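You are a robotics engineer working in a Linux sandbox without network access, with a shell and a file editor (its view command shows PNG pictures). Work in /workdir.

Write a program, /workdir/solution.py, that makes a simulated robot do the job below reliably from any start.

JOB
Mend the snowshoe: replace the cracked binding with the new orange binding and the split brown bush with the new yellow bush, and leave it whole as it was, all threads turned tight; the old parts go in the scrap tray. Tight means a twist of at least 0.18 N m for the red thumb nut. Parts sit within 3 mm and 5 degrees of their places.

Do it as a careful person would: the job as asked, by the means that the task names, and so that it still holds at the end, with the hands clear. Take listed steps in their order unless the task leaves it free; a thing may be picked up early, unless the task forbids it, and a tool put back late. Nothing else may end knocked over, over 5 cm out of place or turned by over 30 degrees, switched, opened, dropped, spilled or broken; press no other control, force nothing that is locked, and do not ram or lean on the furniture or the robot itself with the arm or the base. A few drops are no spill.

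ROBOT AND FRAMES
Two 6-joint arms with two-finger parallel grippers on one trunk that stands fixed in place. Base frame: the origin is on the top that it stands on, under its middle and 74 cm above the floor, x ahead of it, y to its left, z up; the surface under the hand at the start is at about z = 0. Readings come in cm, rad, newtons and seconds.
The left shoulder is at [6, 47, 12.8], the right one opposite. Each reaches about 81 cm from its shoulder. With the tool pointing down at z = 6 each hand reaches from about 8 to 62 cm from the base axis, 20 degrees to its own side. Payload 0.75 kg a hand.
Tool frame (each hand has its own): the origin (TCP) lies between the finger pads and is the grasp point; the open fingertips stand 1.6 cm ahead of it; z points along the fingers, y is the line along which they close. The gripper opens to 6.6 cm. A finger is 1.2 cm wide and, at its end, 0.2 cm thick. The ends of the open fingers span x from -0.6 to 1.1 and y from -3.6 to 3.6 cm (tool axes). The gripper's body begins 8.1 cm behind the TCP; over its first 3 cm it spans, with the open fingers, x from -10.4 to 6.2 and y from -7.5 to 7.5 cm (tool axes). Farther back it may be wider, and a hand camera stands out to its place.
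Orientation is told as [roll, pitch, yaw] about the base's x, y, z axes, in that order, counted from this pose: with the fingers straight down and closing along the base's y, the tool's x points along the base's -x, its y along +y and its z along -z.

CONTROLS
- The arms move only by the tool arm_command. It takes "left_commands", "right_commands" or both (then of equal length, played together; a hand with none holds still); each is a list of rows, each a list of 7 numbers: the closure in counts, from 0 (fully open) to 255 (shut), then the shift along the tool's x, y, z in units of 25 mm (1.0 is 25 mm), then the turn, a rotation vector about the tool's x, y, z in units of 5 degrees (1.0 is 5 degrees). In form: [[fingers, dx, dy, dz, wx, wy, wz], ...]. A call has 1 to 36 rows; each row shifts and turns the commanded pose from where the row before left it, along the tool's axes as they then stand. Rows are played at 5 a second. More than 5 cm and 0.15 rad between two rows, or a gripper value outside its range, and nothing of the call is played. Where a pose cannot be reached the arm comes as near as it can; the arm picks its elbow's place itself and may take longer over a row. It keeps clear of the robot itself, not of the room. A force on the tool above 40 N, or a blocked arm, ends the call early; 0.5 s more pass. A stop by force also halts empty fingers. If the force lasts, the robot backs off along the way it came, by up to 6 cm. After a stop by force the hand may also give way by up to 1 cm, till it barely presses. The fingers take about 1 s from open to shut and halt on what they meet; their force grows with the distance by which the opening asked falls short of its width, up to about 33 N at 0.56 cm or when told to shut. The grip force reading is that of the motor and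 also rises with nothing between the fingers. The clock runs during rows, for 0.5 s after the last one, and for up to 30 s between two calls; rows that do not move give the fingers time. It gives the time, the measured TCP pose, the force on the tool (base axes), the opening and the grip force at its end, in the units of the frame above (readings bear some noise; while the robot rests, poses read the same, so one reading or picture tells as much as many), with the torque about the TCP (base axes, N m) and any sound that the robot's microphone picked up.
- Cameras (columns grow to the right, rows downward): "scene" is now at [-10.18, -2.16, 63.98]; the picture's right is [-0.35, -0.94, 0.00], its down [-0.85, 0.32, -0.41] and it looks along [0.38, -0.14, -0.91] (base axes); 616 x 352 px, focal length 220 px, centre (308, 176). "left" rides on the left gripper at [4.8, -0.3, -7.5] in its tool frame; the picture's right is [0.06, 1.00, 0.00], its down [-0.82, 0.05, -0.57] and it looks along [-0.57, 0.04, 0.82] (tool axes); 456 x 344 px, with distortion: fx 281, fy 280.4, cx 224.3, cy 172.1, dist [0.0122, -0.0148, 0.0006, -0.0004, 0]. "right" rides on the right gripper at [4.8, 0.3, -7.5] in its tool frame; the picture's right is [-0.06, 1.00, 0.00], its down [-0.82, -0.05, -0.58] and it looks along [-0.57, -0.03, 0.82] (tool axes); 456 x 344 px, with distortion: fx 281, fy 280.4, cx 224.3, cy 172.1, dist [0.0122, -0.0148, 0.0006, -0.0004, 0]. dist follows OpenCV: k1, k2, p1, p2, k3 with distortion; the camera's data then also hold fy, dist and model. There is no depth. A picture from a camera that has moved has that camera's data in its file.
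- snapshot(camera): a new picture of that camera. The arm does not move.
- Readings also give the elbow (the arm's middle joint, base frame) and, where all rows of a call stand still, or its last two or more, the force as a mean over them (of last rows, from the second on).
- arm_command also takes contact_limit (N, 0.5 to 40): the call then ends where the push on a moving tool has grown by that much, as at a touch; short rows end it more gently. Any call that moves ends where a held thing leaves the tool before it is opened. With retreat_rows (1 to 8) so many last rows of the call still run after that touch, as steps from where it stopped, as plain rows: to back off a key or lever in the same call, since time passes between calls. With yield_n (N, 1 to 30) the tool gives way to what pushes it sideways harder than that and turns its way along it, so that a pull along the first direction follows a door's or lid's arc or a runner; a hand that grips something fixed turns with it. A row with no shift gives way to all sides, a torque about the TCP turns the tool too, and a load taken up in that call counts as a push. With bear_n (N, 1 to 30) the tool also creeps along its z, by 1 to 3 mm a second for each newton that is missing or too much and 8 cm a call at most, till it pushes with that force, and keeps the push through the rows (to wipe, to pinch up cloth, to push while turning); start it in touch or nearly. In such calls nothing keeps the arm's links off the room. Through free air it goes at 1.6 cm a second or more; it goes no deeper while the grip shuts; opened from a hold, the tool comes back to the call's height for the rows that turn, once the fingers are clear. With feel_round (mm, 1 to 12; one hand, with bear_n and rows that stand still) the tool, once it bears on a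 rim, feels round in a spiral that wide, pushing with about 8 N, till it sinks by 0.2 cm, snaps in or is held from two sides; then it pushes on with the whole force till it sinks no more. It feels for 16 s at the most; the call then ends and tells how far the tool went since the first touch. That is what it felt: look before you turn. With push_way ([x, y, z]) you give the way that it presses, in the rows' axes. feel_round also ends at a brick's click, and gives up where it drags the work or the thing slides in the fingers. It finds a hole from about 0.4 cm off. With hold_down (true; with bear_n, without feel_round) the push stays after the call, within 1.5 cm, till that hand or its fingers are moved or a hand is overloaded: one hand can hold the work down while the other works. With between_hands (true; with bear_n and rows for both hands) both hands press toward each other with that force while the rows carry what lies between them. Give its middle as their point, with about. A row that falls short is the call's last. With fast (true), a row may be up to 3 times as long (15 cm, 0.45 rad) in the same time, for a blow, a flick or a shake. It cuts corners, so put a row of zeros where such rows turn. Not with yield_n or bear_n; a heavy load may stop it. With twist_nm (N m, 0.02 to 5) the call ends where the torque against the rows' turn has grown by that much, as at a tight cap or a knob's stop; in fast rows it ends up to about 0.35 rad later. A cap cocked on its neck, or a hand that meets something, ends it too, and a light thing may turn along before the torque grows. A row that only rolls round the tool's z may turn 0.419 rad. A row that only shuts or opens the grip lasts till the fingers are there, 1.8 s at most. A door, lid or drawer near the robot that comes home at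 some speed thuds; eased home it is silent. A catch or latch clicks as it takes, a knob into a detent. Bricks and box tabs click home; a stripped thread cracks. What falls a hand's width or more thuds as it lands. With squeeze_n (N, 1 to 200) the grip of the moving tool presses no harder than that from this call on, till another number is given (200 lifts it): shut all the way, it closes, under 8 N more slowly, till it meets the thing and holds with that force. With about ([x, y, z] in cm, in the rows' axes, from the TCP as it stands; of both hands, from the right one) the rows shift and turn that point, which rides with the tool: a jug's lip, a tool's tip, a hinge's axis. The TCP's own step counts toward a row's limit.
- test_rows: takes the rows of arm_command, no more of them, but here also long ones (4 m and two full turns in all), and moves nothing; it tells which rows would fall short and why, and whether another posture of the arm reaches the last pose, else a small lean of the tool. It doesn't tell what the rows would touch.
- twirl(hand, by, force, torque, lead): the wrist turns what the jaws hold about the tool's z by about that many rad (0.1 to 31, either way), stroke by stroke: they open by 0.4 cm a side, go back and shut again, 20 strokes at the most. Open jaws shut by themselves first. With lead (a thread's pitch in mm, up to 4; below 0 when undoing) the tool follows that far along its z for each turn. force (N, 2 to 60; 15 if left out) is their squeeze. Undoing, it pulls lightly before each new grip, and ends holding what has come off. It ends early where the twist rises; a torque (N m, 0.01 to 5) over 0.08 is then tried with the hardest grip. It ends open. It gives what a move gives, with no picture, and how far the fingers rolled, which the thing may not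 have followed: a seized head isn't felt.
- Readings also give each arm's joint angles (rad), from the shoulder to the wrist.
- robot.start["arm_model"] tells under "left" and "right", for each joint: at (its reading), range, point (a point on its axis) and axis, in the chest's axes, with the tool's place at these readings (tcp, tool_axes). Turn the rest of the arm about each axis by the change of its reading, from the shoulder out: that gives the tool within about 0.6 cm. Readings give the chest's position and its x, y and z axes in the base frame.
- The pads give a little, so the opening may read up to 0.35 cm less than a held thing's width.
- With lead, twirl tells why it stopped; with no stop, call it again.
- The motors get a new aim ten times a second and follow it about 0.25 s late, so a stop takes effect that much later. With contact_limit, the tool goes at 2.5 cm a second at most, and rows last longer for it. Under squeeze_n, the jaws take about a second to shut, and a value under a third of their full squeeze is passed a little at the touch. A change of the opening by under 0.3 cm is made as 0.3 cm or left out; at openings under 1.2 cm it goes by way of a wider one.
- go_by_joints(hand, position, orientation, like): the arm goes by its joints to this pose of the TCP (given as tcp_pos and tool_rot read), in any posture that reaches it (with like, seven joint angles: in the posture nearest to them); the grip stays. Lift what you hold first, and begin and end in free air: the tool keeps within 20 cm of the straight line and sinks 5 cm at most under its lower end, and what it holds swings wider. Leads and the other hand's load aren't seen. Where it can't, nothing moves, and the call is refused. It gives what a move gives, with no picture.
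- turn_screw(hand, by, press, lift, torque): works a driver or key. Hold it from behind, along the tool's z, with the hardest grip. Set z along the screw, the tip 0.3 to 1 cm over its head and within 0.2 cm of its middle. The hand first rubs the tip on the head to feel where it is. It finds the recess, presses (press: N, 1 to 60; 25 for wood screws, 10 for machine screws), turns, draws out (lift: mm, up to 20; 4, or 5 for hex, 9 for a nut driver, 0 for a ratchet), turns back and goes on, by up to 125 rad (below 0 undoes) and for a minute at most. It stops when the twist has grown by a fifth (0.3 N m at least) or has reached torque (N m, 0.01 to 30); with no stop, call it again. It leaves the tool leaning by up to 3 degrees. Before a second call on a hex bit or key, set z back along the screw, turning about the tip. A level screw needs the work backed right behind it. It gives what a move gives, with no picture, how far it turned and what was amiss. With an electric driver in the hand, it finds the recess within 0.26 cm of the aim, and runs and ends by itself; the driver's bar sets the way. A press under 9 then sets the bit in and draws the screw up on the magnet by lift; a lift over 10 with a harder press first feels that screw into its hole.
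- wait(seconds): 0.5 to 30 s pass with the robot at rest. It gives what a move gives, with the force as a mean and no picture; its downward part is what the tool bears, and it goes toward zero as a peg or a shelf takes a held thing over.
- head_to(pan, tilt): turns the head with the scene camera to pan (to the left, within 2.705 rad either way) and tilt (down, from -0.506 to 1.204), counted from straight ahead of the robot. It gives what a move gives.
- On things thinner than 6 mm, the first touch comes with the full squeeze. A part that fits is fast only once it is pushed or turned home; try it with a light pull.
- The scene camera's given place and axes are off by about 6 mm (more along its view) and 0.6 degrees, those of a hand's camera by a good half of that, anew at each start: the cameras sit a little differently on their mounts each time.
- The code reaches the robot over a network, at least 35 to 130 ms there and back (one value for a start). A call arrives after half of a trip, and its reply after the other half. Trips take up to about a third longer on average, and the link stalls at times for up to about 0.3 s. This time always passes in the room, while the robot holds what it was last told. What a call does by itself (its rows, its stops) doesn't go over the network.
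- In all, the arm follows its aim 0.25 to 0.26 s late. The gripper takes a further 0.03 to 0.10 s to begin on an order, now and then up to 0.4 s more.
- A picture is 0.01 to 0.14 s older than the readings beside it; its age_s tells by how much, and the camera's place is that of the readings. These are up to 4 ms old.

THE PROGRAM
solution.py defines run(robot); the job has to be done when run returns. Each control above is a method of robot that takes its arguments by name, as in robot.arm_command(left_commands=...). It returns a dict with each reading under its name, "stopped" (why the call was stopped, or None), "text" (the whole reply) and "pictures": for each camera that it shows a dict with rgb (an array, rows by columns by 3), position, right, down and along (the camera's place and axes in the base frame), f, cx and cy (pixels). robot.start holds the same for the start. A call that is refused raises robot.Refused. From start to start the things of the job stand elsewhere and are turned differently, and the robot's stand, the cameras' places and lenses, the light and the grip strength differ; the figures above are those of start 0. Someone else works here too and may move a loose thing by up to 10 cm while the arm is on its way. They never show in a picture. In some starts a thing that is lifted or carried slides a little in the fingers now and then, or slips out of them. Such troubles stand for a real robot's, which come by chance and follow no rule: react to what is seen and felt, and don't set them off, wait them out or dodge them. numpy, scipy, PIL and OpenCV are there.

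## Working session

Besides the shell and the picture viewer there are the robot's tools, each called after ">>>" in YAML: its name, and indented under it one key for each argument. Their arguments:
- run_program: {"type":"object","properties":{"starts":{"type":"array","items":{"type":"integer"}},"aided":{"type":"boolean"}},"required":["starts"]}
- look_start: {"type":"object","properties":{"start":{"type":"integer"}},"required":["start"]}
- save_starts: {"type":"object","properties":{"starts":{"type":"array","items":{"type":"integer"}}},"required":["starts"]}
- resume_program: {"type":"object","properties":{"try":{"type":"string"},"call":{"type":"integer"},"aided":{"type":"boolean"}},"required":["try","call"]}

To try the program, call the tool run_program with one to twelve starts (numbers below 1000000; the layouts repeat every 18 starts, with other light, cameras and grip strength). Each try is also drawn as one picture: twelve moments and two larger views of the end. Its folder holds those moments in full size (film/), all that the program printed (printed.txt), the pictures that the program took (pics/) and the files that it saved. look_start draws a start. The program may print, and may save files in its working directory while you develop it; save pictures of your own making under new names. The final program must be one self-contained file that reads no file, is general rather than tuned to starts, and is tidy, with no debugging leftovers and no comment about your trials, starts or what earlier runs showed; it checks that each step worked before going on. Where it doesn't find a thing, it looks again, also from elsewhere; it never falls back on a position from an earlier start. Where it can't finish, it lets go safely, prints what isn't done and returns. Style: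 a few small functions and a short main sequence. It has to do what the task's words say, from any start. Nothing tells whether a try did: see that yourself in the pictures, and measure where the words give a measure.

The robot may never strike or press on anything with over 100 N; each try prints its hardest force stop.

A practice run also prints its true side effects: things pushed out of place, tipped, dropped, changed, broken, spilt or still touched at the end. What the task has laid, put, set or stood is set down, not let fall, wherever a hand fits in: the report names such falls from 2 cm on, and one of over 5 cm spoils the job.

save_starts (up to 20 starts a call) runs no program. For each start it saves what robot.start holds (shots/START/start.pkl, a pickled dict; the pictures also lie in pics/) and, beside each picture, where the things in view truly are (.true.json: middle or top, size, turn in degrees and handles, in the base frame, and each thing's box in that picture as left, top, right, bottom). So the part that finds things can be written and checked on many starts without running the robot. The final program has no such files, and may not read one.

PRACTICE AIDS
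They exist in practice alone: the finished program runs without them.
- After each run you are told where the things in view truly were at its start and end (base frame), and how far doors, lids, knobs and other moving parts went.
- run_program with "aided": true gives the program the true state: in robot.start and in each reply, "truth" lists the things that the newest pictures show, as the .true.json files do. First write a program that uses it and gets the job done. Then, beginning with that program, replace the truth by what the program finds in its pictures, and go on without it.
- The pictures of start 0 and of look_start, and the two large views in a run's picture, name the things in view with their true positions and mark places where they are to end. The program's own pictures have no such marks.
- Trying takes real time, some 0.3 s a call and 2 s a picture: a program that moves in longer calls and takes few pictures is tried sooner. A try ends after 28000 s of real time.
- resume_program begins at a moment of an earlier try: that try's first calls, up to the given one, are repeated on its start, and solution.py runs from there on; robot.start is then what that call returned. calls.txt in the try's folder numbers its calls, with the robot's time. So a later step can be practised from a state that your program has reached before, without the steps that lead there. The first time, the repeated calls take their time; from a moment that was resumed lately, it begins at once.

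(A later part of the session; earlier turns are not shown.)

View /workdir/tmp.png

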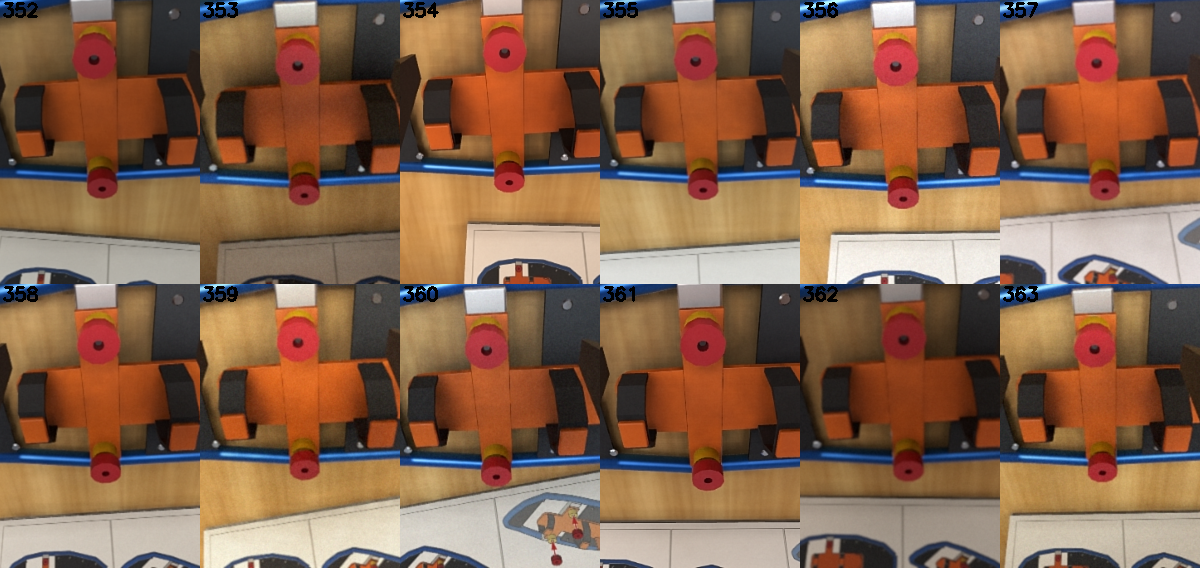

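```bash
cd /workdir && sed -n 420,830p solution.py
```

```text
def misfit(view, found, pose):
    points, pixels, out = found
    return ((view.project(points, pose) - pixels) * out).sum(1)


def solve(misses, x, scatter, rounds):
    """Least squares that discounts misses beyond scatter and keeps x near zero."""
    for _ in range(rounds):
        miss = misses(x)
        slope = np.array([misses(x + nudge) - miss for nudge in 1e-3 * np.eye(len(x))]) / 1e-3
        weighted = slope / (scatter ** 2 + miss ** 2)
        x = x - np.linalg.solve(weighted @ slope.T + np.eye(len(x)), weighted @ miss + x)
    return x, abs(misses(x))


def refine(thing, view, start, slack, off):
    """Draws the outline from a start onto the edges within off cm; gives the share of it that fits, and the pose."""
    thing.pose, x = start, np.zeros(6)
    widest = off * view.picture['f'] / np.linalg.norm(view.frame()[1] - start[:3])
    for reach in [*np.geomspace(max(widest, 3), 2, 5).round(), 2]:
        found = edges(thing, view, reach)
        x, misses = solve(lambda x: misfit(view, found, start + slack * x), x, .3 * reach, 3)
        thing.pose = start + slack * x
    return (misses < 1.2).sum() / sum(len(part[0]) for part in thing.outlines(view)), thing.pose


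def keep_best(thing, tries):
    share, thing.pose = max(tries, key=lambda one: one[0])
    return share


def fit(thing, view, slack, off=.7):
    """Mends a pose that is up to off cm wrong, each part by about its slack; gives the share of outline that fits."""
    start = thing.pose
    return keep_best(thing, [refine(thing, view, start, slack, reach) for reach in (off, .4 * off)])


def fit_any_way(thing, view, propped):
    """Fits a long thing as it lies and end for end, and also leaning if it may be propped up."""
    pose = thing.pose * [1, 1, propped, propped, propped, 1]
    starts = pose, pose - [0, 0, 0, 0, 0, np.copysign(np.pi, pose[5])]
    slacks = [[1, 1, .2, 0, 0, .1]] + [[1, 1, 1.5, .15, .15, .1]] * int(propped)
    return keep_best(thing, [refine(thing, view, start, slack, .7) for slack in slacks for start in starts])


def fit_held(thing, view):
    """Fits a thing in the shade of the fingers; tells whether it sits squarely there."""
    if not thing.round:
        return fit(thing, view, [.2, .2, .15, .02, .02, .03]) >= .07
    shape = [(part, colour.replace('yellow', 'shaded yellow')) for part, colour in thing.shape]
    probe = Thing(thing.name, shape, thing.pose)
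    share = fit(probe, view, [.2, .2, .15, .15, .15, 0])
    thing.pose[:3] = probe.pose[:3]
    return share > .35 and np.hypot(*probe.pose[3:5]) < .11


def on_rim(thing, view):
    """The middle and the axis of a ring if it stands on its rim, else None."""
    probe, middle = Thing(thing.name, thing.shape, thing.pose), thing.at(0, 0, thing.plan.max())
    lying = fit(probe, view, [1, 1, .2, 0, 0, 0])
    ways = [way for way in np.c_[circle(1, 12), np.zeros(12)] if way @ (view.frame()[1] - middle) > 0]
    starts = [np.r_[middle - .6 * way, np.pi / 2 * np.cross(UP, way)] for way in ways]
    standing = keep_best(probe, [refine(probe, view, start, [1, 1, .2, .15, .15, 0], .7) for start in starts])
    if standing > max(lying + .15, .45):
        return probe.at(0, 0, .6), placed(probe.pose)[0][:, 2] * [1, 1, 0]


def clutter(tray, view):
    """How many square cm of the tray's floor are covered by something darker or browner."""
    pixels = view.project(np.mgrid[-10:10:.25, -7:7:.25, 0:1].T[0], tray.pose)
    blue = sample(view.rgb[..., 2], pixels)[sample(view.free, pixels) == 1]
    return (blue < .6 * np.median(blue)).sum() / 16


def adjust(arms, shoe, start, seen):
    """Finds the joint offsets, the cameras' seats and the snowshoe's place that explain all the edges seen."""
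    def misses(x):
        for arm, part in zip(arms, (x[:12], x[12:24])):
            arm.offset, arm.mount = .04 * part[:6], [.4, .4, .4, .006, .006, 0] * part[6:]
        shoe.pose = start + [1.5, 1.5, 0, 0, 0, .03] * x[24:]
        return np.concatenate([misfit(*part, shoe.pose) for part in seen])
    x = np.zeros(30)
    for scatter in (30, 8, 2, 1):
        x, miss = solve(misses, x, scatter, 2)
    return np.median(miss)


# ---------------------------------------------------------------- moving about

HOVER = 11.                 # height of the TCP between places
REACH = 56.                 # how far from its shoulder a hand works upright
BERTH = 17.                 # how far from its shoulder and from the head's post a hand stays when it looks
ROLL = 2.9                  # how far the wrist rolls either way
OPEN, AJAR, SHUT = 80, 115, 255
STUDS, STUD_TIP = (-5.8, 5.8), 4.7
THREAD = .58                # how far above its seat a nut rests on the start of its thread
PIN = .6                    # how far under the deck the hand aims that pins the snowshoe
PAD = .3                    # how far the middle of the finger pads lies beside the TCP
FLATS = 1.99                # the jaws shut closer than this on the flats of a bush
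TIGHT = .38                 # N m at the wrist, of which its own friction takes a little
BODY = spread(mirrored([[8.3, -7.5], [8.3, 7.5]]), 1.)[0] + [2.1, 0]   # the gripper's body, from above
TIPS = np.array([[0, 3], [0, -3]])                                     # and its open fingers


class Trouble(Exception):
    pass


class Missed(Trouble):
    """A step has not worked, but is worth another try."""


class Bench:
    def __init__(self, robot):
        def binding(name, colour):
            return Thing(name, [(part, colour) for part in (SOLE, HEEL_CUP, BUCKLE)], grip=(0, 5.2, 6), width=1.7)

        def bush(name, colour):
            return Thing(name, ring(1.1, 0, 1.2, .35, colour), width=2.05, squeeze=10)
        self.robot = robot
        self.arms = self.left, self.right = Arm(robot, 'left'), Arm(robot, 'right')
        self.left.other, self.right.other = self.right, self.left
        self.shoe, self.tray = Thing('snowshoe', SHOE, grip=(0, 0, 2.6), width=2.75), Thing('scrap tray', TRAY)
        self.binding, self.cracked = binding('orange binding', 'orange'), binding('cracked binding', 'pale grey')
        self.new_bush, self.old_bush = bush('new bush', 'yellow'), bush('sound bush', 'yellow')
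        self.split_bush = bush('split bush', 'brown')
        self.nuts = [Thing('nut', NUT, width=2.35) for _ in STUDS]
        self.things = [self.shoe, self.tray, self.binding, self.cracked,
                       self.new_bush, self.old_bush, self.split_bush, *self.nuts]
        self.seats = {self.binding: (0, 0, 2), self.cracked: (0, 0, 2),
                      **{nut: (x, 0, 3.7) for nut, x in zip(self.nuts, STUDS)}}
        self.mounted = {self.cracked, *self.nuts}
        self.home = np.zeros(6)                             # where the snowshoe belongs
        self.heights = {nut: [] for nut in self.nuts}       # how each nut has risen on its thread

    def seat(self, part):
        return np.r_[self.shoe.at(*self.seats[part]), self.shoe.pose[3:]]


def at(spot, z):
    return np.r_[spot[:2], z]


def raised(pose, by):
    return pose + [0, 0, by, 0, 0, 0]


def span(a, b):
    return np.linalg.norm(a[..., :2] - b[..., :2], axis=-1)


def azimuth(arm, spot):
    return np.arctan2(spot[1] - arm.shoulder[1], spot[0] - arm.shoulder[0])


def look(arm):
    return View(arm.robot.snapshot(camera=arm.side)['pictures'][arm.side], arm)


def fly(arm, pos, rot):
    """Rises clear of the bench and goes over to a place, staying clear."""
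    height = max(HOVER, 7.5 + (arm.load.grip[2] if arm.load else 0))
    for _ in range(4):
        here, axes = arm.pose
        clear = here[2] > height - 1 or arm.move(at(here, height), axes, .7 if arm.load else 1.5)
        check_load(arm)
        if clear and arm.move(at(pos, max(pos[2], height)), rot):
            return check_load(arm)
    raise Missed(f'the {arm.side} hand is held up on its way')


def withdraw(arm):
    fly(arm, arm.shoulder + [28, 0, 12], facing(0))


def check_load(arm):
    """Keeps track of the held thing, and notices when it has slipped out."""
    thing = arm.load
    if thing:
        thing.pose = arm.load_pose()
        if arm.gap < thing.width - .7:
            thing.pose[2:5], arm.load = 0, None
            raise Missed(f'the {thing.name} slipped out')


def room(bench, points, *but):
    """How far points are from everything that stands on the table, the robot included."""
    free = np.ones((400, 400), np.uint8)
    for thing in bench.things:
        if thing not in but and thing.pose.any():
            cv2.fillConvexPoly(free, cv2.convexHull(np.int32(2 * thing.footprint() + 200.5)), 0)
    for foot, radius in [(0 * UP, 5), *((arm.shoulder, 12) for arm in bench.arms)]:
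        cv2.fillConvexPoly(free, np.int32(2 * (foot[:2] + circle(radius)) + 200.5), 0)
    cells = np.int32(2 * points + 200.5)
    return cv2.distanceTransform(free, cv2.DIST_L2, 5)[cells[..., 1], cells[..., 0]] / 2


def free_place(bench, thing, near, needs):
    """A place on the table near a spot, with room round the thing, where each (arm, point of it) is in reach."""
    yaw = bench.shoe.pose[5]
    axes = turn(UP * yaw)[:2, :2]
    spots = near[:2] + np.mgrid[-15:8:.5, -20:20:.5].reshape(2, -1).T
    rim_and_spine = np.r_[thing.plan[::4], thing.plan[::4] * [0, 1]]
    clear = room(bench, spots[:, None] + rim_and_spine @ axes.T, thing, *bench.mounted).min(1)
    score = np.minimum(clear, 4) - 4 * (clear == 0) - .15 * span(spots, near)
    for arm, point in needs:
        stretch = span(spots + axes @ point[:2], arm.shoulder)
        score -= 99 * ((stretch < 22) | (stretch > REACH - 2))
    if score.max() < -9:
        raise Trouble(f'there is no room for the {thing.name}')
    return np.r_[spots[score.argmax()], 0, 0, 0, yaw]


# ---------------------------------------------------------------- finding things

def survey(bench, *things):
    """Looks for things with the head's camera, both arms being out of the way."""
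    for arm in bench.arms:
        withdraw(arm)
    bench.robot.head_to(pan=0, tilt=1.1)
    view = View(bench.robot.snapshot(camera='scene')['pictures']['scene'])
    regions = {bench.shoe: (35, 0, 25, .5), bench.tray: (35, 25, 30, 1.6)}
    for thing in things:
        x, y, reach, swing = regions.get(thing, (33, -28, 35, np.pi))
        thing.pose = np.array([x, y, 0, 0, 0, 0.])
        sight(bench, thing, view, reach, swing)


def sight(bench, thing, view, reach, swing):
    """Moves the thing to where a view shows it, if it does; its look-alikes are left out."""
    for other in bench.things:
        if other is not thing and other.shape[0][1] == thing.shape[0][1] and other.round and other.pose.any():
            cv2.fillConvexPoly(view.free, np.int32(view.project(np.c_[circle(2), np.full(31, .6)], other.pose)), 0)
    before = thing.pose.copy()
    seen = search(thing, view, reach, swing * (not thing.round)) > (.6 if thing.round else .3)
    if seen and view.arm and thing.round:
        on_something = room(bench, thing.pose[:2], thing) < 1
        if not on_something:
            ray = thing.pose[:3] - view.frame()[1]
            thing.pose[:3] -= ray * thing.pose[2] / ray[2]
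        seen = fit(thing, view, [1, 1, 1 if on_something else .2, 0, 0, 0]) > .2
    elif seen and view.arm:
        on_something = thing is not bench.tray and room(bench, thing.footprint(), thing).min() < 1
        seen = fit_any_way(thing, view, on_something) > .2
    if not seen:
        thing.pose = before
    return seen


def peer(bench, arm, thing, back, height, side=0., swing=1.):
    """Looks for a loose thing round its supposed place, from one viewpoint; gives the view if it shows there."""
    middle = thing.middle()
    yaw = azimuth(arm, middle) + side
    x, y = middle[:2] - min(span(middle, arm.shoulder) - BERTH, back) * np.array([np.cos(yaw), np.sin(yaw)])
    with contextlib.suppress(Missed):
        fly(arm, [max(x, BERTH - abs(y)), y, height], facing(yaw))
    if arm.closure:
        arm.jaws(0)
    view = look(arm)
    if thing.round and sight(bench, thing, view, 2.5, 0) or sight(bench, thing, view, 14, swing):
        return view


def sweep(bench, arm, thing):
    """Looks over all the table in a hand's reach, till the thing shows."""
    for radius, yaw in itertools.product((30, 50), np.array([1.2, .75, .3]) * -np.sign(arm.shoulder[1])):
        thing.pose[:3] = at(arm.shoulder + radius * np.array([np.cos(yaw), np.sin(yaw), 0]), 0)
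        if peer(bench, arm, thing, 14, 22, swing=np.pi):
            return


def find(bench, arm, thing):
    """Looks for a loose thing where it was, then with the head, then all over, till two looks agree; gives the last."""
    if thing in bench.seats and span(thing.pose, bench.seat(thing)) < 2:
        thing.pose[2] = bench.seats[thing][2]
    for guess in (lambda: None, lambda: survey(bench, thing), lambda: sweep(bench, arm, thing)):
        guess()
        for viewpoint in ((7, 15), (7, 15), (10, 22, .7), (10, 22, -.7), (7, 15)):
            before = thing.middle()
            view = peer(bench, arm, thing, *viewpoint)
            if view and span(thing.middle(), before) < 2:
                return view
    raise Trouble(f'the {thing.name} is not to be found')


def follow_shoe(bench, view, least, reach=0):
    """Measures where the snowshoe is, if at least that share of its outline shows; tells whether it does."""
    probe = Thing(bench.shoe.name, SHOE, bench.shoe.pose)
    if reach:
        search(probe, view, reach, .04 * reach)
    if fit(probe, view, [.5, .5, .03, 0, 0, .03 if reach else .01], 1.) < least:
        return False
    probe.pose[2] = 0
    if span(probe.pose, bench.shoe.pose) > 3:       # someone else has given it a new place
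        bench.home = bench.home + probe.pose - bench.shoe.pose
    bench.shoe.pose = probe.pose
    for part in bench.mounted:
        part.pose = bench.seat(part)
    return True


def sight_shoe(bench, arm, farther=0.):
    """Looks at the snowshoe from beside its studs, till two looks agree; gives the last."""
    shoe = bench.shoe
    for back, height, reach in ((8, 13, 1), (8, 13, 12), (8, 13, 4), (10, 22, 14), (8, 13, 4)):
        fly(arm, shoe.at(-back - farther, 0, height), facing(shoe.pose[5]))
        if arm.closure:
            arm.jaws(0)
        view, before = look(arm), shoe.pose
        if follow_shoe(bench, view, .17, reach) and span(shoe.pose, before) < 1.5:
            return view
    raise Trouble('the snowshoe is not to be found')


def is_seated(bench, part):
    """Looks from the side whether a bush or a nut sits on its stud."""
    if span(part.pose, bench.seat(part)) > 2:
        return False
    view = sight_shoe(bench, bench.right, (STUDS[1] - bench.seats[part][0]) / 2)
    seat, is_nut = bench.seat(part), part in bench.nuts
    probe = Thing(part.name, NUT if is_nut else BUSH_WALL, raised(seat, THREAD / 2 * is_nut))
    if fit(probe, view, [.2, .2, .3 * is_nut, 0, 0, 0]) > .25 and span(probe.pose, seat) < .4:
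        bench.mounted.add(part)
    else:
        bench.mounted.discard(part)
    return part in bench.mounted


def calibrate(bench):
    """Each hand looks at the snowshoe from several sides and so learns where it truly is; tells if all agrees."""
    sights = {bench.right: [(-3, 0, 20, 0, 0), (0, 8, 15, -1.4, 0), (-10, -10, 15, .8, -.45), (0, -7, 14, 1.6, 0),
                            (8, 0, 14, 3.1, 0), (-2, 0, 11, 0, 0), (-8, 0, 12, .4, 0)],
              bench.left: [(-3, 20, 20, 0, 0), (0, 24, 13, -1.6, 0), (0, 14, 14, 1.5, 0), (5, 18, 14, -3.1, 0),
                           (0, 16, 17, -1.57, -.3), (-8, 16, 11, -.8, 0)]}
    shoe, start, seen = bench.shoe, bench.shoe.pose.copy(), []
    for arm, places in sights.items():
        others = len(seen)
        for *point, yaw, pitch in places:
            fly(arm, shoe.at(*point), facing(yaw, pitch))
            view, probe = look(arm), Thing(shoe.name, SHOE, shoe.pose)
            search(probe, view, *((3, .1) if len(seen) > others else (6, .2)))
            if fit(probe, view, [1, 1, 2, .06, .06, .05]) > .04:
                seen.append((view, edges(probe, view, 2)))
                scatter = adjust(bench.arms, shoe, start, seen)
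        if len(seen) < others + 4 or scatter > 1:
            return False
        withdraw(arm)
    before = shoe.pose.copy()
    sight_shoe(bench, bench.right)
    return span(shoe.pose, before) < .5


# ---------------------------------------------------------------- handling parts

def grip_turn(bench, arm, thing):
    """The hand's turn on a thing: in the wrist's range, with room for the fingers, and clear of robot and wall."""
    turns = np.arange(12) * np.pi / 6 if thing.round else np.array([0, np.pi])
    yaws, spot = thing.pose[5] + turns, thing.at(*thing.grip)
    body, tips = (spot[:2] + part @ turn(np.outer(-yaws, UP))[:, :2, :2] for part in (BODY, TIPS))
    rolls = azimuth(arm, spot) - yaws
    score = (.1 if thing.round else .6) * np.cos(turns) - 99 * (np.cos(rolls) < np.cos(ROLL - .1))
    score -= max(span(spot, arm.shoulder) - REACH - 2.5, 0) * abs(np.sin(rolls))
    score += np.minimum(span(body, arm.shoulder).min(1), 10) + np.minimum(span(body, 0 * UP).min(1), 6)
    if thing.round and thing not in bench.mounted:
        score += np.minimum(room(bench, tips, thing).min(1), 1.5) - .2 * np.maximum(body[..., 0].max(1), 50)
    return turns[score.argmax()]


def lay_flat(bench, arm, thing, view):
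    """Tips a ring over with the fingertips, if it stands on its rim."""
    stance = thing.round and on_rim(thing, view)
    if stance:
        middle, axis = stance
        way = max(axis, -axis, key=lambda way: room(bench, (middle + 2 * way)[:2], thing))
        spot, rot = at(middle, max(middle[2], 1.1) + 2.1), facing(azimuth(arm, middle))
        fly(arm, spot - 2.5 * way, rot)
        arm.jaws(SHUT)
        if arm.move(spot - 2.5 * way, rot, .7):
            arm.move(spot + .7 * way, rot, .3, free=False)
        fly(arm, *arm.pose)
        raise Missed(f'the {thing.name} stood on its rim')


def find_flats(arm, bush):
    """A bush is steadiest when taken by its flats: the jaws shut anew at other turns till they are on them."""
    for twist in np.radians([22, -11, -22]):
        if arm.gap > FLATS:
            arm.jaws(AJAR)
            arm.roll(arm.aim[5] - twist)
            arm.jaws(SHUT, bush.squeeze)
            bush.pose[5] += twist


def grasp(bench, arm, thing):
    """Finds a part, comes down round it, looks at it from close by and shuts the jaws on it."""
    loose = thing not in {bench.shoe, *bench.mounted}
    if loose:
        lay_flat(bench, arm, thing, find(bench, arm, thing))
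    else:
        sight_shoe(bench, arm)
    twist = grip_turn(bench, arm, thing)
    if thing.round:
        thing.pose[5], twist = thing.pose[5] + twist, 0

    def hand(above):
        rot = placed(thing.pose)[0] @ facing(twist)
        return thing.at(*thing.grip) + above * UP - PAD * rot[:, 0], rot
    fly(arm, *hand(3))
    arm.jaws(OPEN)
```

```bash
cd /workdir && sed -n 830,1215p solution.py
```

```text
    arm.jaws(OPEN)
    arm.move(*hand(1.5), 1.2)
    share = fit(thing, look(arm), [.5, .5, .5 if loose else .05, 0, 0, .05 * (not thing.round)], 1.)
    if share < (.25 if thing.round else .025 if thing is bench.shoe else .16):
        raise Missed(f'the {thing.name} is not under the hand')
    arm.settle(*hand(0), .5)
    arm.relax()
    arm.jaws(SHUT, thing.squeeze if loose else 200)
    if loose and thing in (bench.new_bush, bench.old_bush) and arm.gap < thing.width + .35:
        find_flats(arm, thing)
    if abs(arm.gap - thing.width) > .35:
        thing.grip[2] += .1 * (arm.gap > thing.width)
        arm.jaws(OPEN)
        thing.pose[5] += np.pi / 2 * thing.round
        raise Missed(f'the jaws did not shut on the {thing.name}')
    arm.hold(thing)


def inspect(arm):
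    """Measures how the held part sits in the fingers, and gives that view."""
    check_load(arm)
    thing, view = arm.load, look(arm)
    if not fit_held(thing, view):
        raise Missed(f'the {thing.name} sits askew in the fingers')
    arm.hold(thing)
    return view


def release(arm):
    arm.relax()
    arm.load = None
    arm.jaws(OPEN)


def set_down(arm, pose):
    """Lowers the held part till what is under it takes it over, and lets go."""
    thing = arm.load
    fly(arm, *arm.hand_for(pose))
    arm.move(*arm.hand_for(raised(pose, 1.2)), 1.2)
    check_load(arm)
    if thing.pose[2] > pose[2] + 2:
        raise Missed(f'something is in the way of the {thing.name}')
    for height in (-.4, -.8, -1.2):
        arm.move(*arm.hand_for(raised(pose, height)), .25, free=False)
        check_load(arm)
        if thing.pose[2] > pose[2] + height + .2:
            break
    release(arm)


def slip_on(bench, arm, rests):
    """Lowers the held part over its studs, till it rests that far above its seat, and lets go."""
    thing = arm.load
    wiggle = np.outer([.5, 1, .5, 0, -.5, -1, -.5, 0], [0, 0, 0, 0, 0, .28 if thing.round else .025])

    def above_tip(nudge, height):
        seat = bench.seat(thing)
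        return arm.hand_for(np.r_[seat[:2] + nudge, STUD_TIP + height, seat[3:]])
    fly(arm, *above_tip(0, 0))
    for nudge in [0, 0, *circle(.14, 5)]:
        arm.move(*above_tip(nudge, 1), 1)
        follow_shoe(bench, inspect(arm), .07)
        arm.settle(*above_tip(nudge, .3))
        arm.move(*above_tip(nudge, -.45 if thing.round else -.7), .2, free=False)
        arm.play(arm.aim + wiggle)
        inspect(arm)
        if max(thing.at(x, 0, 0)[2] for x in ([0] if thing.round else STUDS)) < STUD_TIP - .22:
            pose = raised(bench.seat(thing), rests)
            arm.move(*arm.hand_for(np.r_[thing.pose[:2], pose[2] - .25, pose[3:]]), .3, free=False)
            check_load(arm)
            if thing.pose[2] < pose[2] + .35:
                return release(arm)
    raise Missed(f'the {thing.name} does not go over the studs')


def persist(bench, arm, action):
    """Runs an action, and runs it again with an empty hand when a part was missed."""
    misses = []
    while len(misses) < 6:
        try:
            if misses:
                print(f'Trying again: {misses[-1]}.')
                put_aside(bench, arm)
                arm.jaws(OPEN)
            return action()
        except Missed as miss:
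            misses.append(miss)
    raise Trouble(misses[-1])


def put_aside(bench, arm):
    """Sets down what the hand holds, if anything, beside the snowshoe's toe."""
    if arm.load:
        set_down(arm, free_place(bench, arm.load, bench.shoe.at(-15, -10, 0), [(arm, arm.load.grip)]))


def take(bench, arm, thing):
    if thing in bench.nuts and is_seated(bench, thing):
        unscrew(bench, thing)
    else:
        grasp(bench, arm, thing)
    bench.mounted.discard(thing)


def shift(bench, arm, thing, pose):
    def action():
        take(bench, arm, thing)
        set_down(arm, pose)
    persist(bench, arm, action)


def park(bench, thing):
    def action():
        take(bench, bench.right, thing)
        put_aside(bench, bench.right)
    persist(bench, bench.right, action)


def scrap(bench, thing, place):
    """Lays a part in the tray. What the left hand cannot reach is first brought over by the right."""
    left, right, tray = bench.left, bench.right, bench.tray
    if span(thing.at(*thing.grip), left.shoulder) > REACH:
        midway = free_place(bench, thing, np.array([15, -2]), [(arm, thing.grip) for arm in bench.arms])
        shift(bench, right, thing, midway)
    withdraw(right)
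    covered = clutter(tray, find(bench, left, tray))
    for _ in range(3):
        tray.pose[5] = (tray.pose[5] + np.pi / 2) % np.pi - np.pi / 2
        shift(bench, left, thing, np.r_[at(tray.at(*place, 0), .4), 0, 0, tray.pose[5] - np.pi / 2])
        arrived = clutter(tray, find(bench, left, tray)) > covered + 1.5
        if arrived and all(abs((thing.middle() - tray.pose[:3]) @ placed(tray.pose)[0])[:2] < (12, 8)):
            return withdraw(left)
    raise Trouble(f'the {thing.name} does not stay in the tray')


def mount(bench, thing):
    """Puts a part on its studs, and checks that it lies there."""
    arm, rests = bench.right, THREAD * (thing in bench.nuts)

    def action():
        pin_shoe(bench)
        take(bench, arm, thing)
        if arm.pose[1][2, 2] > -.997:
            raise Missed(f'the {thing.name} was only reached at a slant')
        slip_on(bench, arm, rests)
        fly(arm, arm.pose[0] + 5 * UP, arm.pose[1])
        seen = fit(thing, look(arm), [.3, .3, .3, 0, 0, .03]) > (.4 if thing.round else .17)
        sight_shoe(bench, arm)
        if not seen or np.linalg.norm(thing.pose - raised(bench.seat(thing), rests)) > .65:
            raise Missed(f'the {thing.name} is not in its place')
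    persist(bench, arm, action)
    bench.mounted.add(thing)


def pin_shoe(bench):
    """Has the snowshoe in the right hand's reach and view, with the left hand pinning its heel; gives that view."""
    shoe, left, right = bench.shoe, bench.left, bench.right
    needs = [(right, np.array([STUDS[1], 0, 0])), (right, bench.binding.grip)]
    for _ in range(5):
        if any(span(shoe.at(*point), arm.shoulder) > REACH + 1 for arm, point in needs):
            drag_shoe(bench, free_place(bench, shoe, shoe.pose, needs))
        spot, rot = shoe.at(0, 22, 2.85), facing(shoe.pose[5] + np.pi / 2)
        if np.linalg.norm(left.pose[0] - spot) > 1.5:
            fly(left, spot, rot)
            left.jaws(OPEN)
            if left.move(spot + UP, rot, 1.2):
                left.move(spot - PIN * UP, rot, .4, free=False)
        view = sight_shoe(bench, right)
        if np.linalg.norm(left.pose[0] - shoe.at(0, 22, 2.85)) < 1.5:
            return view
    raise Trouble('the snowshoe does not stay under the left hand')


def drag_shoe(bench, pose):
    """The nearer hand slides the snowshoe by its binding, or else by its bare crossbar."""
    shoe = bench.shoe
    handle = next((part for part in (bench.cracked, bench.binding) if part in bench.mounted), shoe)
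    ends = shoe.at(*handle.grip) + np.outer([0, 1], (pose - shoe.pose)[:3])
    arm = min(bench.arms, key=lambda arm: span(ends, arm.shoulder).max())

    def action():
        grasp(bench, arm, handle)
        home = bench.home
        arm.move(*arm.hand_for(raised(pose, handle.pose[2])), .6, free=False)
        shoe.pose = arm.load_pose() * [1, 1, 0, 0, 0, 1]
        release(arm)
        sight_shoe(bench, arm)
        bench.home = home
        if span(shoe.pose, pose) > 1 or abs(shoe.pose[5] - pose[5]) > .1:
            raise Missed('the snowshoe has not come along')
    withdraw(arm.other)
    persist(bench, arm, action)
    withdraw(arm)


# ---------------------------------------------------------------- turning nuts

def over_nut(arm, nut, roll):
    """The hand's pose round a nut on its stud, with the wrist rolled to where a stroke begins."""
    return nut.at(0, 0, 1.65), facing(azimuth(arm, nut.pose) - roll)


def straddle(bench, nut, roll):
    arm = bench.right
    pin_shoe(bench)
    spot, rot = over_nut(arm, nut, roll)
    fly(arm, spot, rot)
    arm.jaws(OPEN)
    arm.move(spot + UP, rot, 1.2)
    arm.settle(spot, rot)


def nut_height(arm, nut, roll):
    """Opens the jaws, rolls the wrist and sees how high the nut sits."""
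    arm.relax()
    arm.jaws(AJAR)
    if abs(arm.aim[5] - roll) > .2:
        arm.roll(roll)
    if fit(nut, look(arm), [.2, .2, .2, 0, 0, 0]) < .3:
        raise Missed('the nut is not between the fingers')
    return nut.pose[2]


def grip_nut(arm, nut):
    spot, rot = over_nut(arm, nut, arm.q[5] + arm.offset[5])
    if not arm.is_at(spot):
        arm.settle(spot, rot)
    arm.relax()
    arm.jaws(SHUT)
    if abs(arm.gap - nut.width) > .35:
        raise Missed('the jaws did not shut on the nut')


def stroke(bench, to, pace=.41, **options):
    """Turns the held nut; tells whether the stroke ran to its end. A stop also slackens the hand that pins."""
    whole = bench.right.roll(to, pace, **options)
    if not whole:
        bench.left.press(PIN)
    if bench.right.gap < 1.8:
        raise Missed('the nut slipped from the fingers')
    return whole


def unscrew(bench, nut):
    """Turns a nut off its thread, and ends holding it."""
    arm, heights = bench.right, bench.heights[nut]
    straddle(bench, nut, ROLL)
    for _ in range(18):
        heights.append(nut_height(arm, nut, ROLL))
        grip_nut(arm, nut)
        if stroke(bench, -ROLL) and len(heights) >= 8 and heights[-1] > heights[0] + THREAD - .08:
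            nut.pose[5] = azimuth(arm, nut.pose) + ROLL
            return arm.hold(nut)
    raise Trouble('a nut does not come undone')


def twist_home(bench, nut):
    """Turns a nut that has come down in small steps, while it stays between the pads; tells whether it got tight."""
    arm, twists = bench.right, [0, 0]
    if arm.q[5] > ROLL - 1.1:
        nut_height(arm, nut, 0)
        grip_nut(arm, nut)
    for _ in range(15):
        stroke(bench, arm.aim[5] + .07, rest=3)
        twists.append(arm.reply[arm.side + '_ft_torque'][2])
        if np.mean(twists[-3:]) >= TIGHT:
            return True
        if arm.gap < nut.width - .15:
            break
    return False


def screw_on(bench, nut):
    arm = bench.right
    if not is_seated(bench, nut):
        mount(bench, nut)
    del bench.heights[nut][1:]
    straddle(bench, nut, -ROLL)
    for _ in range(16):
        high = nut_height(arm, nut, -ROLL) > bench.seat(nut)[2] + .3
        grip_nut(arm, nut)
        arm.press(.1)
        if not stroke(bench, ROLL, .41 if high else .2, twist_nm=.12) and twist_home(bench, nut):
            if nut_height(arm, nut, arm.aim[5]) > bench.seat(nut)[2] + .3:
                raise Missed('the nut jams before it is down')
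            return
    raise Trouble('a nut does not come tight')


def fasten(bench, bush, nut):
    """Tightens a nut on its bush; a bush that has left its seat is first put on anew."""
    def action():
        if not is_seated(bench, bush):
            print(f'Trying again: the {bush.name} has left its seat.')
            if is_seated(bench, nut):
                park(bench, nut)
            mount(bench, bush)
        screw_on(bench, nut)
    persist(bench, bench.right, action)


# ---------------------------------------------------------------- the job

def get_bearings(bench):
    for _ in range(3):
        survey(bench, bench.shoe, bench.tray, bench.binding, bench.new_bush)
        if calibrate(bench):
            break
    else:
        raise Trouble('the hands do not see the snowshoe clearly')
    bench.home = bench.shoe.pose
    for thing in (bench.new_bush, bench.binding):
        find(bench, bench.right, thing)


def take_off_nuts(bench):
    for nut in bench.nuts:
        park(bench, nut)


def take_off_bushes(bench):
    view, shoe = pin_shoe(bench), bench.shoe
    tops = np.array([view.project(np.c_[circle(.75) + [x, 0], np.full(31, 3.7)], shoe.pose) for x in STUDS])
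    split, sound = (STUDS[i] for i in np.argsort(tint(sample(view.rgb, tops), 'yellow').mean(1)))
    for bush, x in ((bench.split_bush, split), (bench.new_bush, split), (bench.old_bush, sound)):
        bench.seats[bush] = (x, 0, 2.5)
    bench.mounted |= {bench.split_bush, bench.old_bush}
    park(bench, bench.old_bush)
    withdraw(bench.left)
    scrap(bench, bench.split_bush, (5.5, -6))


def scrap_cracked_binding(bench):
    scrap(bench, bench.cracked, (-3.5, 0))


def fit_new_binding(bench):
    mount(bench, bench.binding)


def fit_bushes(bench):
    for bush in (bench.new_bush, bench.old_bush):
        mount(bench, bush)


def fit_and_tighten_nuts(bench):
    undone = bushes = [bench.old_bush, bench.new_bush]
    for _ in range(3):
        for bush in undone:
            fasten(bench, bush, bench.nuts[STUDS.index(bench.seats[bush][0])])
        undone = [bush for bush in bushes if not is_seated(bench, bush)]
        if not undone:
            return
    raise Trouble('a bush does not stay under its nut')


def put_shoe_back(bench):
    withdraw(bench.left)
    sight_shoe(bench, bench.right)
    if np.linalg.norm((bench.shoe.pose - bench.home) * [1, 1, 0, 0, 0, 12]) > 2.5:
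        drag_shoe(bench, bench.home)


STEPS = [get_bearings, take_off_nuts, take_off_bushes, scrap_cracked_binding,
         fit_new_binding, fit_bushes, fit_and_tighten_nuts, put_shoe_back]


def clear_hands(bench):
    for arm in bench.arms:
        for action in (lambda: put_aside(bench, arm), lambda: arm.jaws(OPEN), lambda: withdraw(arm)):
            try:
                action()
            except (Trouble, bench.robot.Refused) as trouble:
                print(f'While clearing the hands: {trouble}.')


def run(robot):
    bench, steps = Bench(robot), list(STEPS)
    try:
        while steps:
            steps[0](bench)
            steps.pop(0)
        print('The snowshoe is mended.')
    except (Trouble, robot.Refused) as trouble:
        print(f'Stopped: {trouble}. Not done:', ', '.join(step.__name__.replace('_', ' ') for step in steps))
    clear_hands(bench)
```

View /workdir/runs/078_start363/film.png

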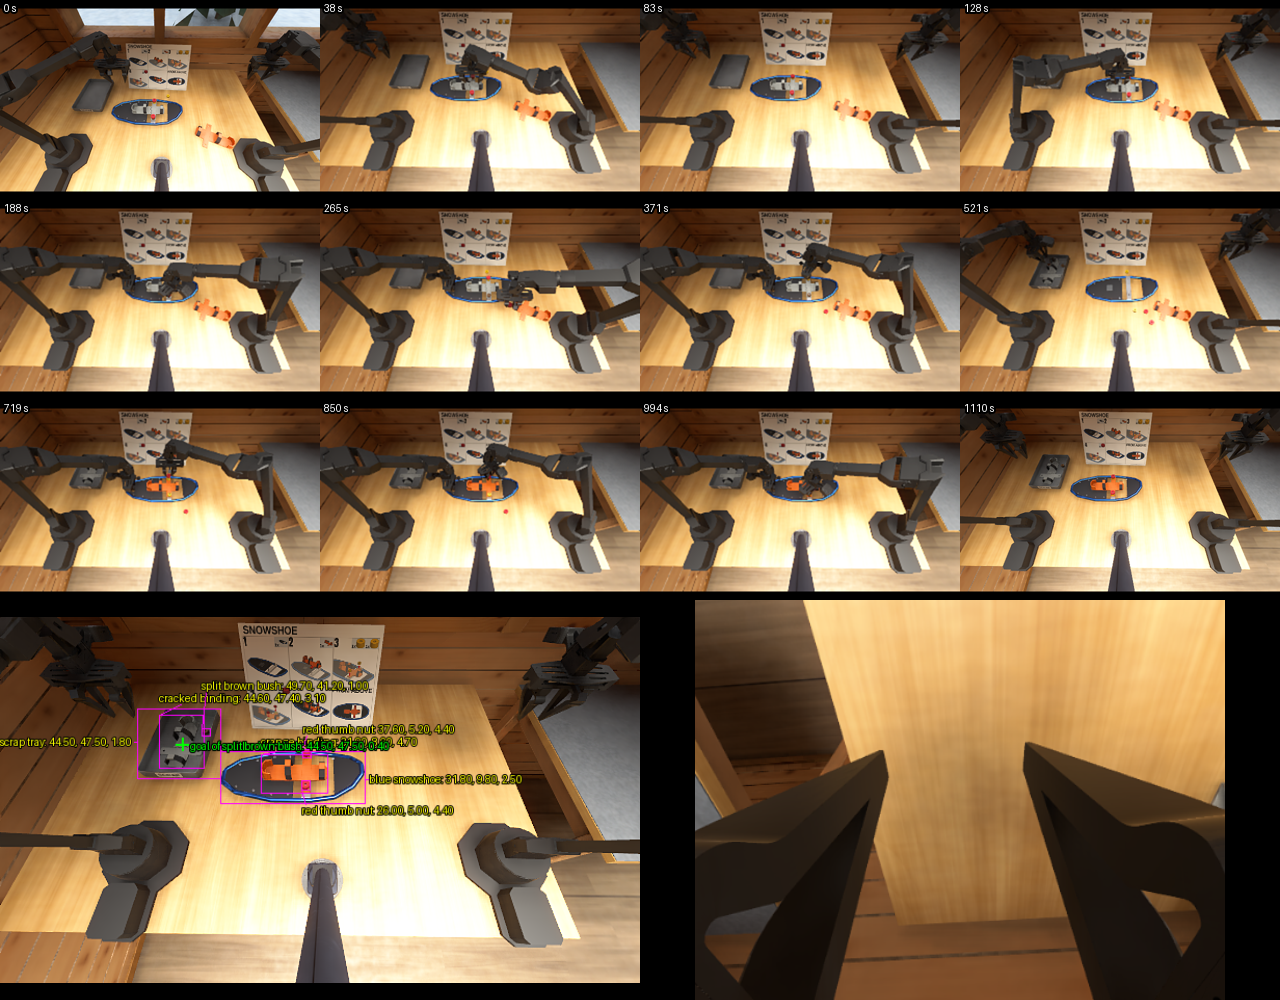

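```bash
cd /workdir && ls -d runs/035* runs/036* ; for d in runs/036*; do echo $d; ls $d; cat $d/printed.txt | head -40; cat $d/solution.py | head -60; done; cat mkck.py; cat un.py
```

```text
runs/035_start206
runs/036_start215
runs/036_start215
calls.txt
film.png
log.pkl
log.txt
printed.txt
solution.py
0.1: 230>230>230 hand0.0 stop g2.47/2.47 | 0.14: 230>230>230 hand5.8 stop g2.38/2.3 | 0.18: 230>230>230 hand2.4 stop g2.3/2.3 | 0.22: 230>229>230 hand0.3 stop g2.3/2.3 | 0.26: 230>230>230 hand1.0 stop g2.3/2.3 | 0.3: 230>230>229 hand2.4 stop g2.3/2.33
0.1: 243>243>243 hand0.0 stop g2.3/2.3 | 0.14: 243>243>243 hand0.1 stop g2.3/2.3 | 0.18: 243>243>243 hand-0.0 stop g2.3/2.3 | 0.22: 243>243>243 hand0.5 stop g2.3/2.3 | 0.26: 243>243>243 hand0.2 stop g2.3/2.3 | 0.3: 243>243>240 hand3.5 stop g2.3/2.3
done 706 1238.9
import sys; sys.path.insert(0,'/workdir')
import dev,probe
def run(robot): dev.go(robot,first=7,last=7,source='034_start215',extra=probe.extra)
"""checkpoint for an unaided run: mk(start,step,call,shoe xy,home xy,split x,{name:xy})"""
from un import *
import dev
def mk(run,start,step,n,shoe,home,split,loose,on,closure=(80,80)):
    b,view=un(start);st=pickle.load(open(f'shots/{start}/start.pkl','rb'))
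    d=b.shoe.pose[:2]-home;b.home=b.shoe.pose.copy();b.shoe.pose[:2]=np.add(shoe,d);print('frame shift',d)
    b.seats[b.split_bush]=b.seats[b.new_bush]=(split,0,2.5);b.seats[b.old_bush]=(-split,0,2.5)
    b.mounted={b.things[i] for i in on}
    for t in b.mounted: t.pose=b.seat(t)
    for i,p in loose.items(): b.things[i].pose=np.r_[np.add(p[:2],d),0,0,0,p[2]]
    s=dev.state(b)
    for a,c in zip(s['arms'],closure):
        for k in list(a):
            if k not in('offset','mount'): del a[k]
        a['closure']=c
    pickle.dump((n,s,st['arm_model']),open(f'runs/{run}_start{start}/ck{step}.pkl','wb'))
if __name__=='__main__':
    # things: 0 shoe 1 tray 2 binding 3 cracked 4 new 5 old 6 split 7,8 nuts
    mk('060',327,6,369,(30.7,-4.4),(32,5.5),-5.8,{1:(44.5,47.5,0),3:(48,47.5,-1.6),6:(49.9,41.3,0),7:(15.8,-13.6,0),8:(9.4,-14.2,0)},[2,4,5])
    mk('060',326,5,370,(37.2,-19.9),(37,-19.5),-5.8,{1:(31,22.2,0),3:(34,22.3,-1.6),6:(37.3,16.9,0),7:(22.3,-30.8,0),8:(16.4,-26.6,0),5:(26.5,-35.6,0),4:(31.4,-19.9,0)},[2])
"""Rebuilds bench and views of an unaided run from its kept pictures: b,view=un(start)"""
import json,pickle,os
from vt import *
import job
def un(start):
    st=pickle.load(open(f'shots/{start}/start.pkl','rb'));b=job.Bench(Fake(st))
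    seat={a.side:View(st['pictures'][a.side],a) for a in b.arms}
    def view(n,side='right',gap=6.6):
        f=f'keep/{start}/{n:03d}_{side}';p=json.load(open(f+'.json'));p['rgb']=cv2.imread(f+'.png')[...,::-1].copy()
        if side=='scene': return View(p)
        a=getattr(b,side);ax=Rot.from_matrix(np.transpose([p[k] for k in('right','down','along')])).as_matrix()
        rot=ax@seat[side].axes.T;a.q=a.ik(np.array(p['position'])-rot@seat[side].eye,rot);a.gap=gap
        return View(p,a)
    P=sorted((int(f[:3]),f[4:-4]) for f in os.listdir(f'keep/{start}') if f.endswith('.png') and f[:3]!='000')
    b.shoe.pose=np.array([35,0,0,0,0,0.]);search(b.shoe,view(*P[0]),25,.5);s0,seen=b.shoe.pose.copy(),[]
    for i,(n,side) in enumerate(P[1:14]):
        v,p=view(n,side),Thing('s',SHOE,b.shoe.pose);search(p,v,*((3,.1) if i not in(0,7) else(6,.2)))
        if fit(p,v,[1,1,2,.06,.06,.05])>.04: seen.append((v,edges(p,v,2)));sc=adjust(b.arms,b.shoe,s0,seen)
    calls=[int(l.split()[0]) for l in open(sorted(glob.glob(f'runs/*_start{start}/calls.txt'))[0]) if 'snapshot' in l]
    b.call=dict(zip([p[0] for p in P],calls))
    return b,view
```

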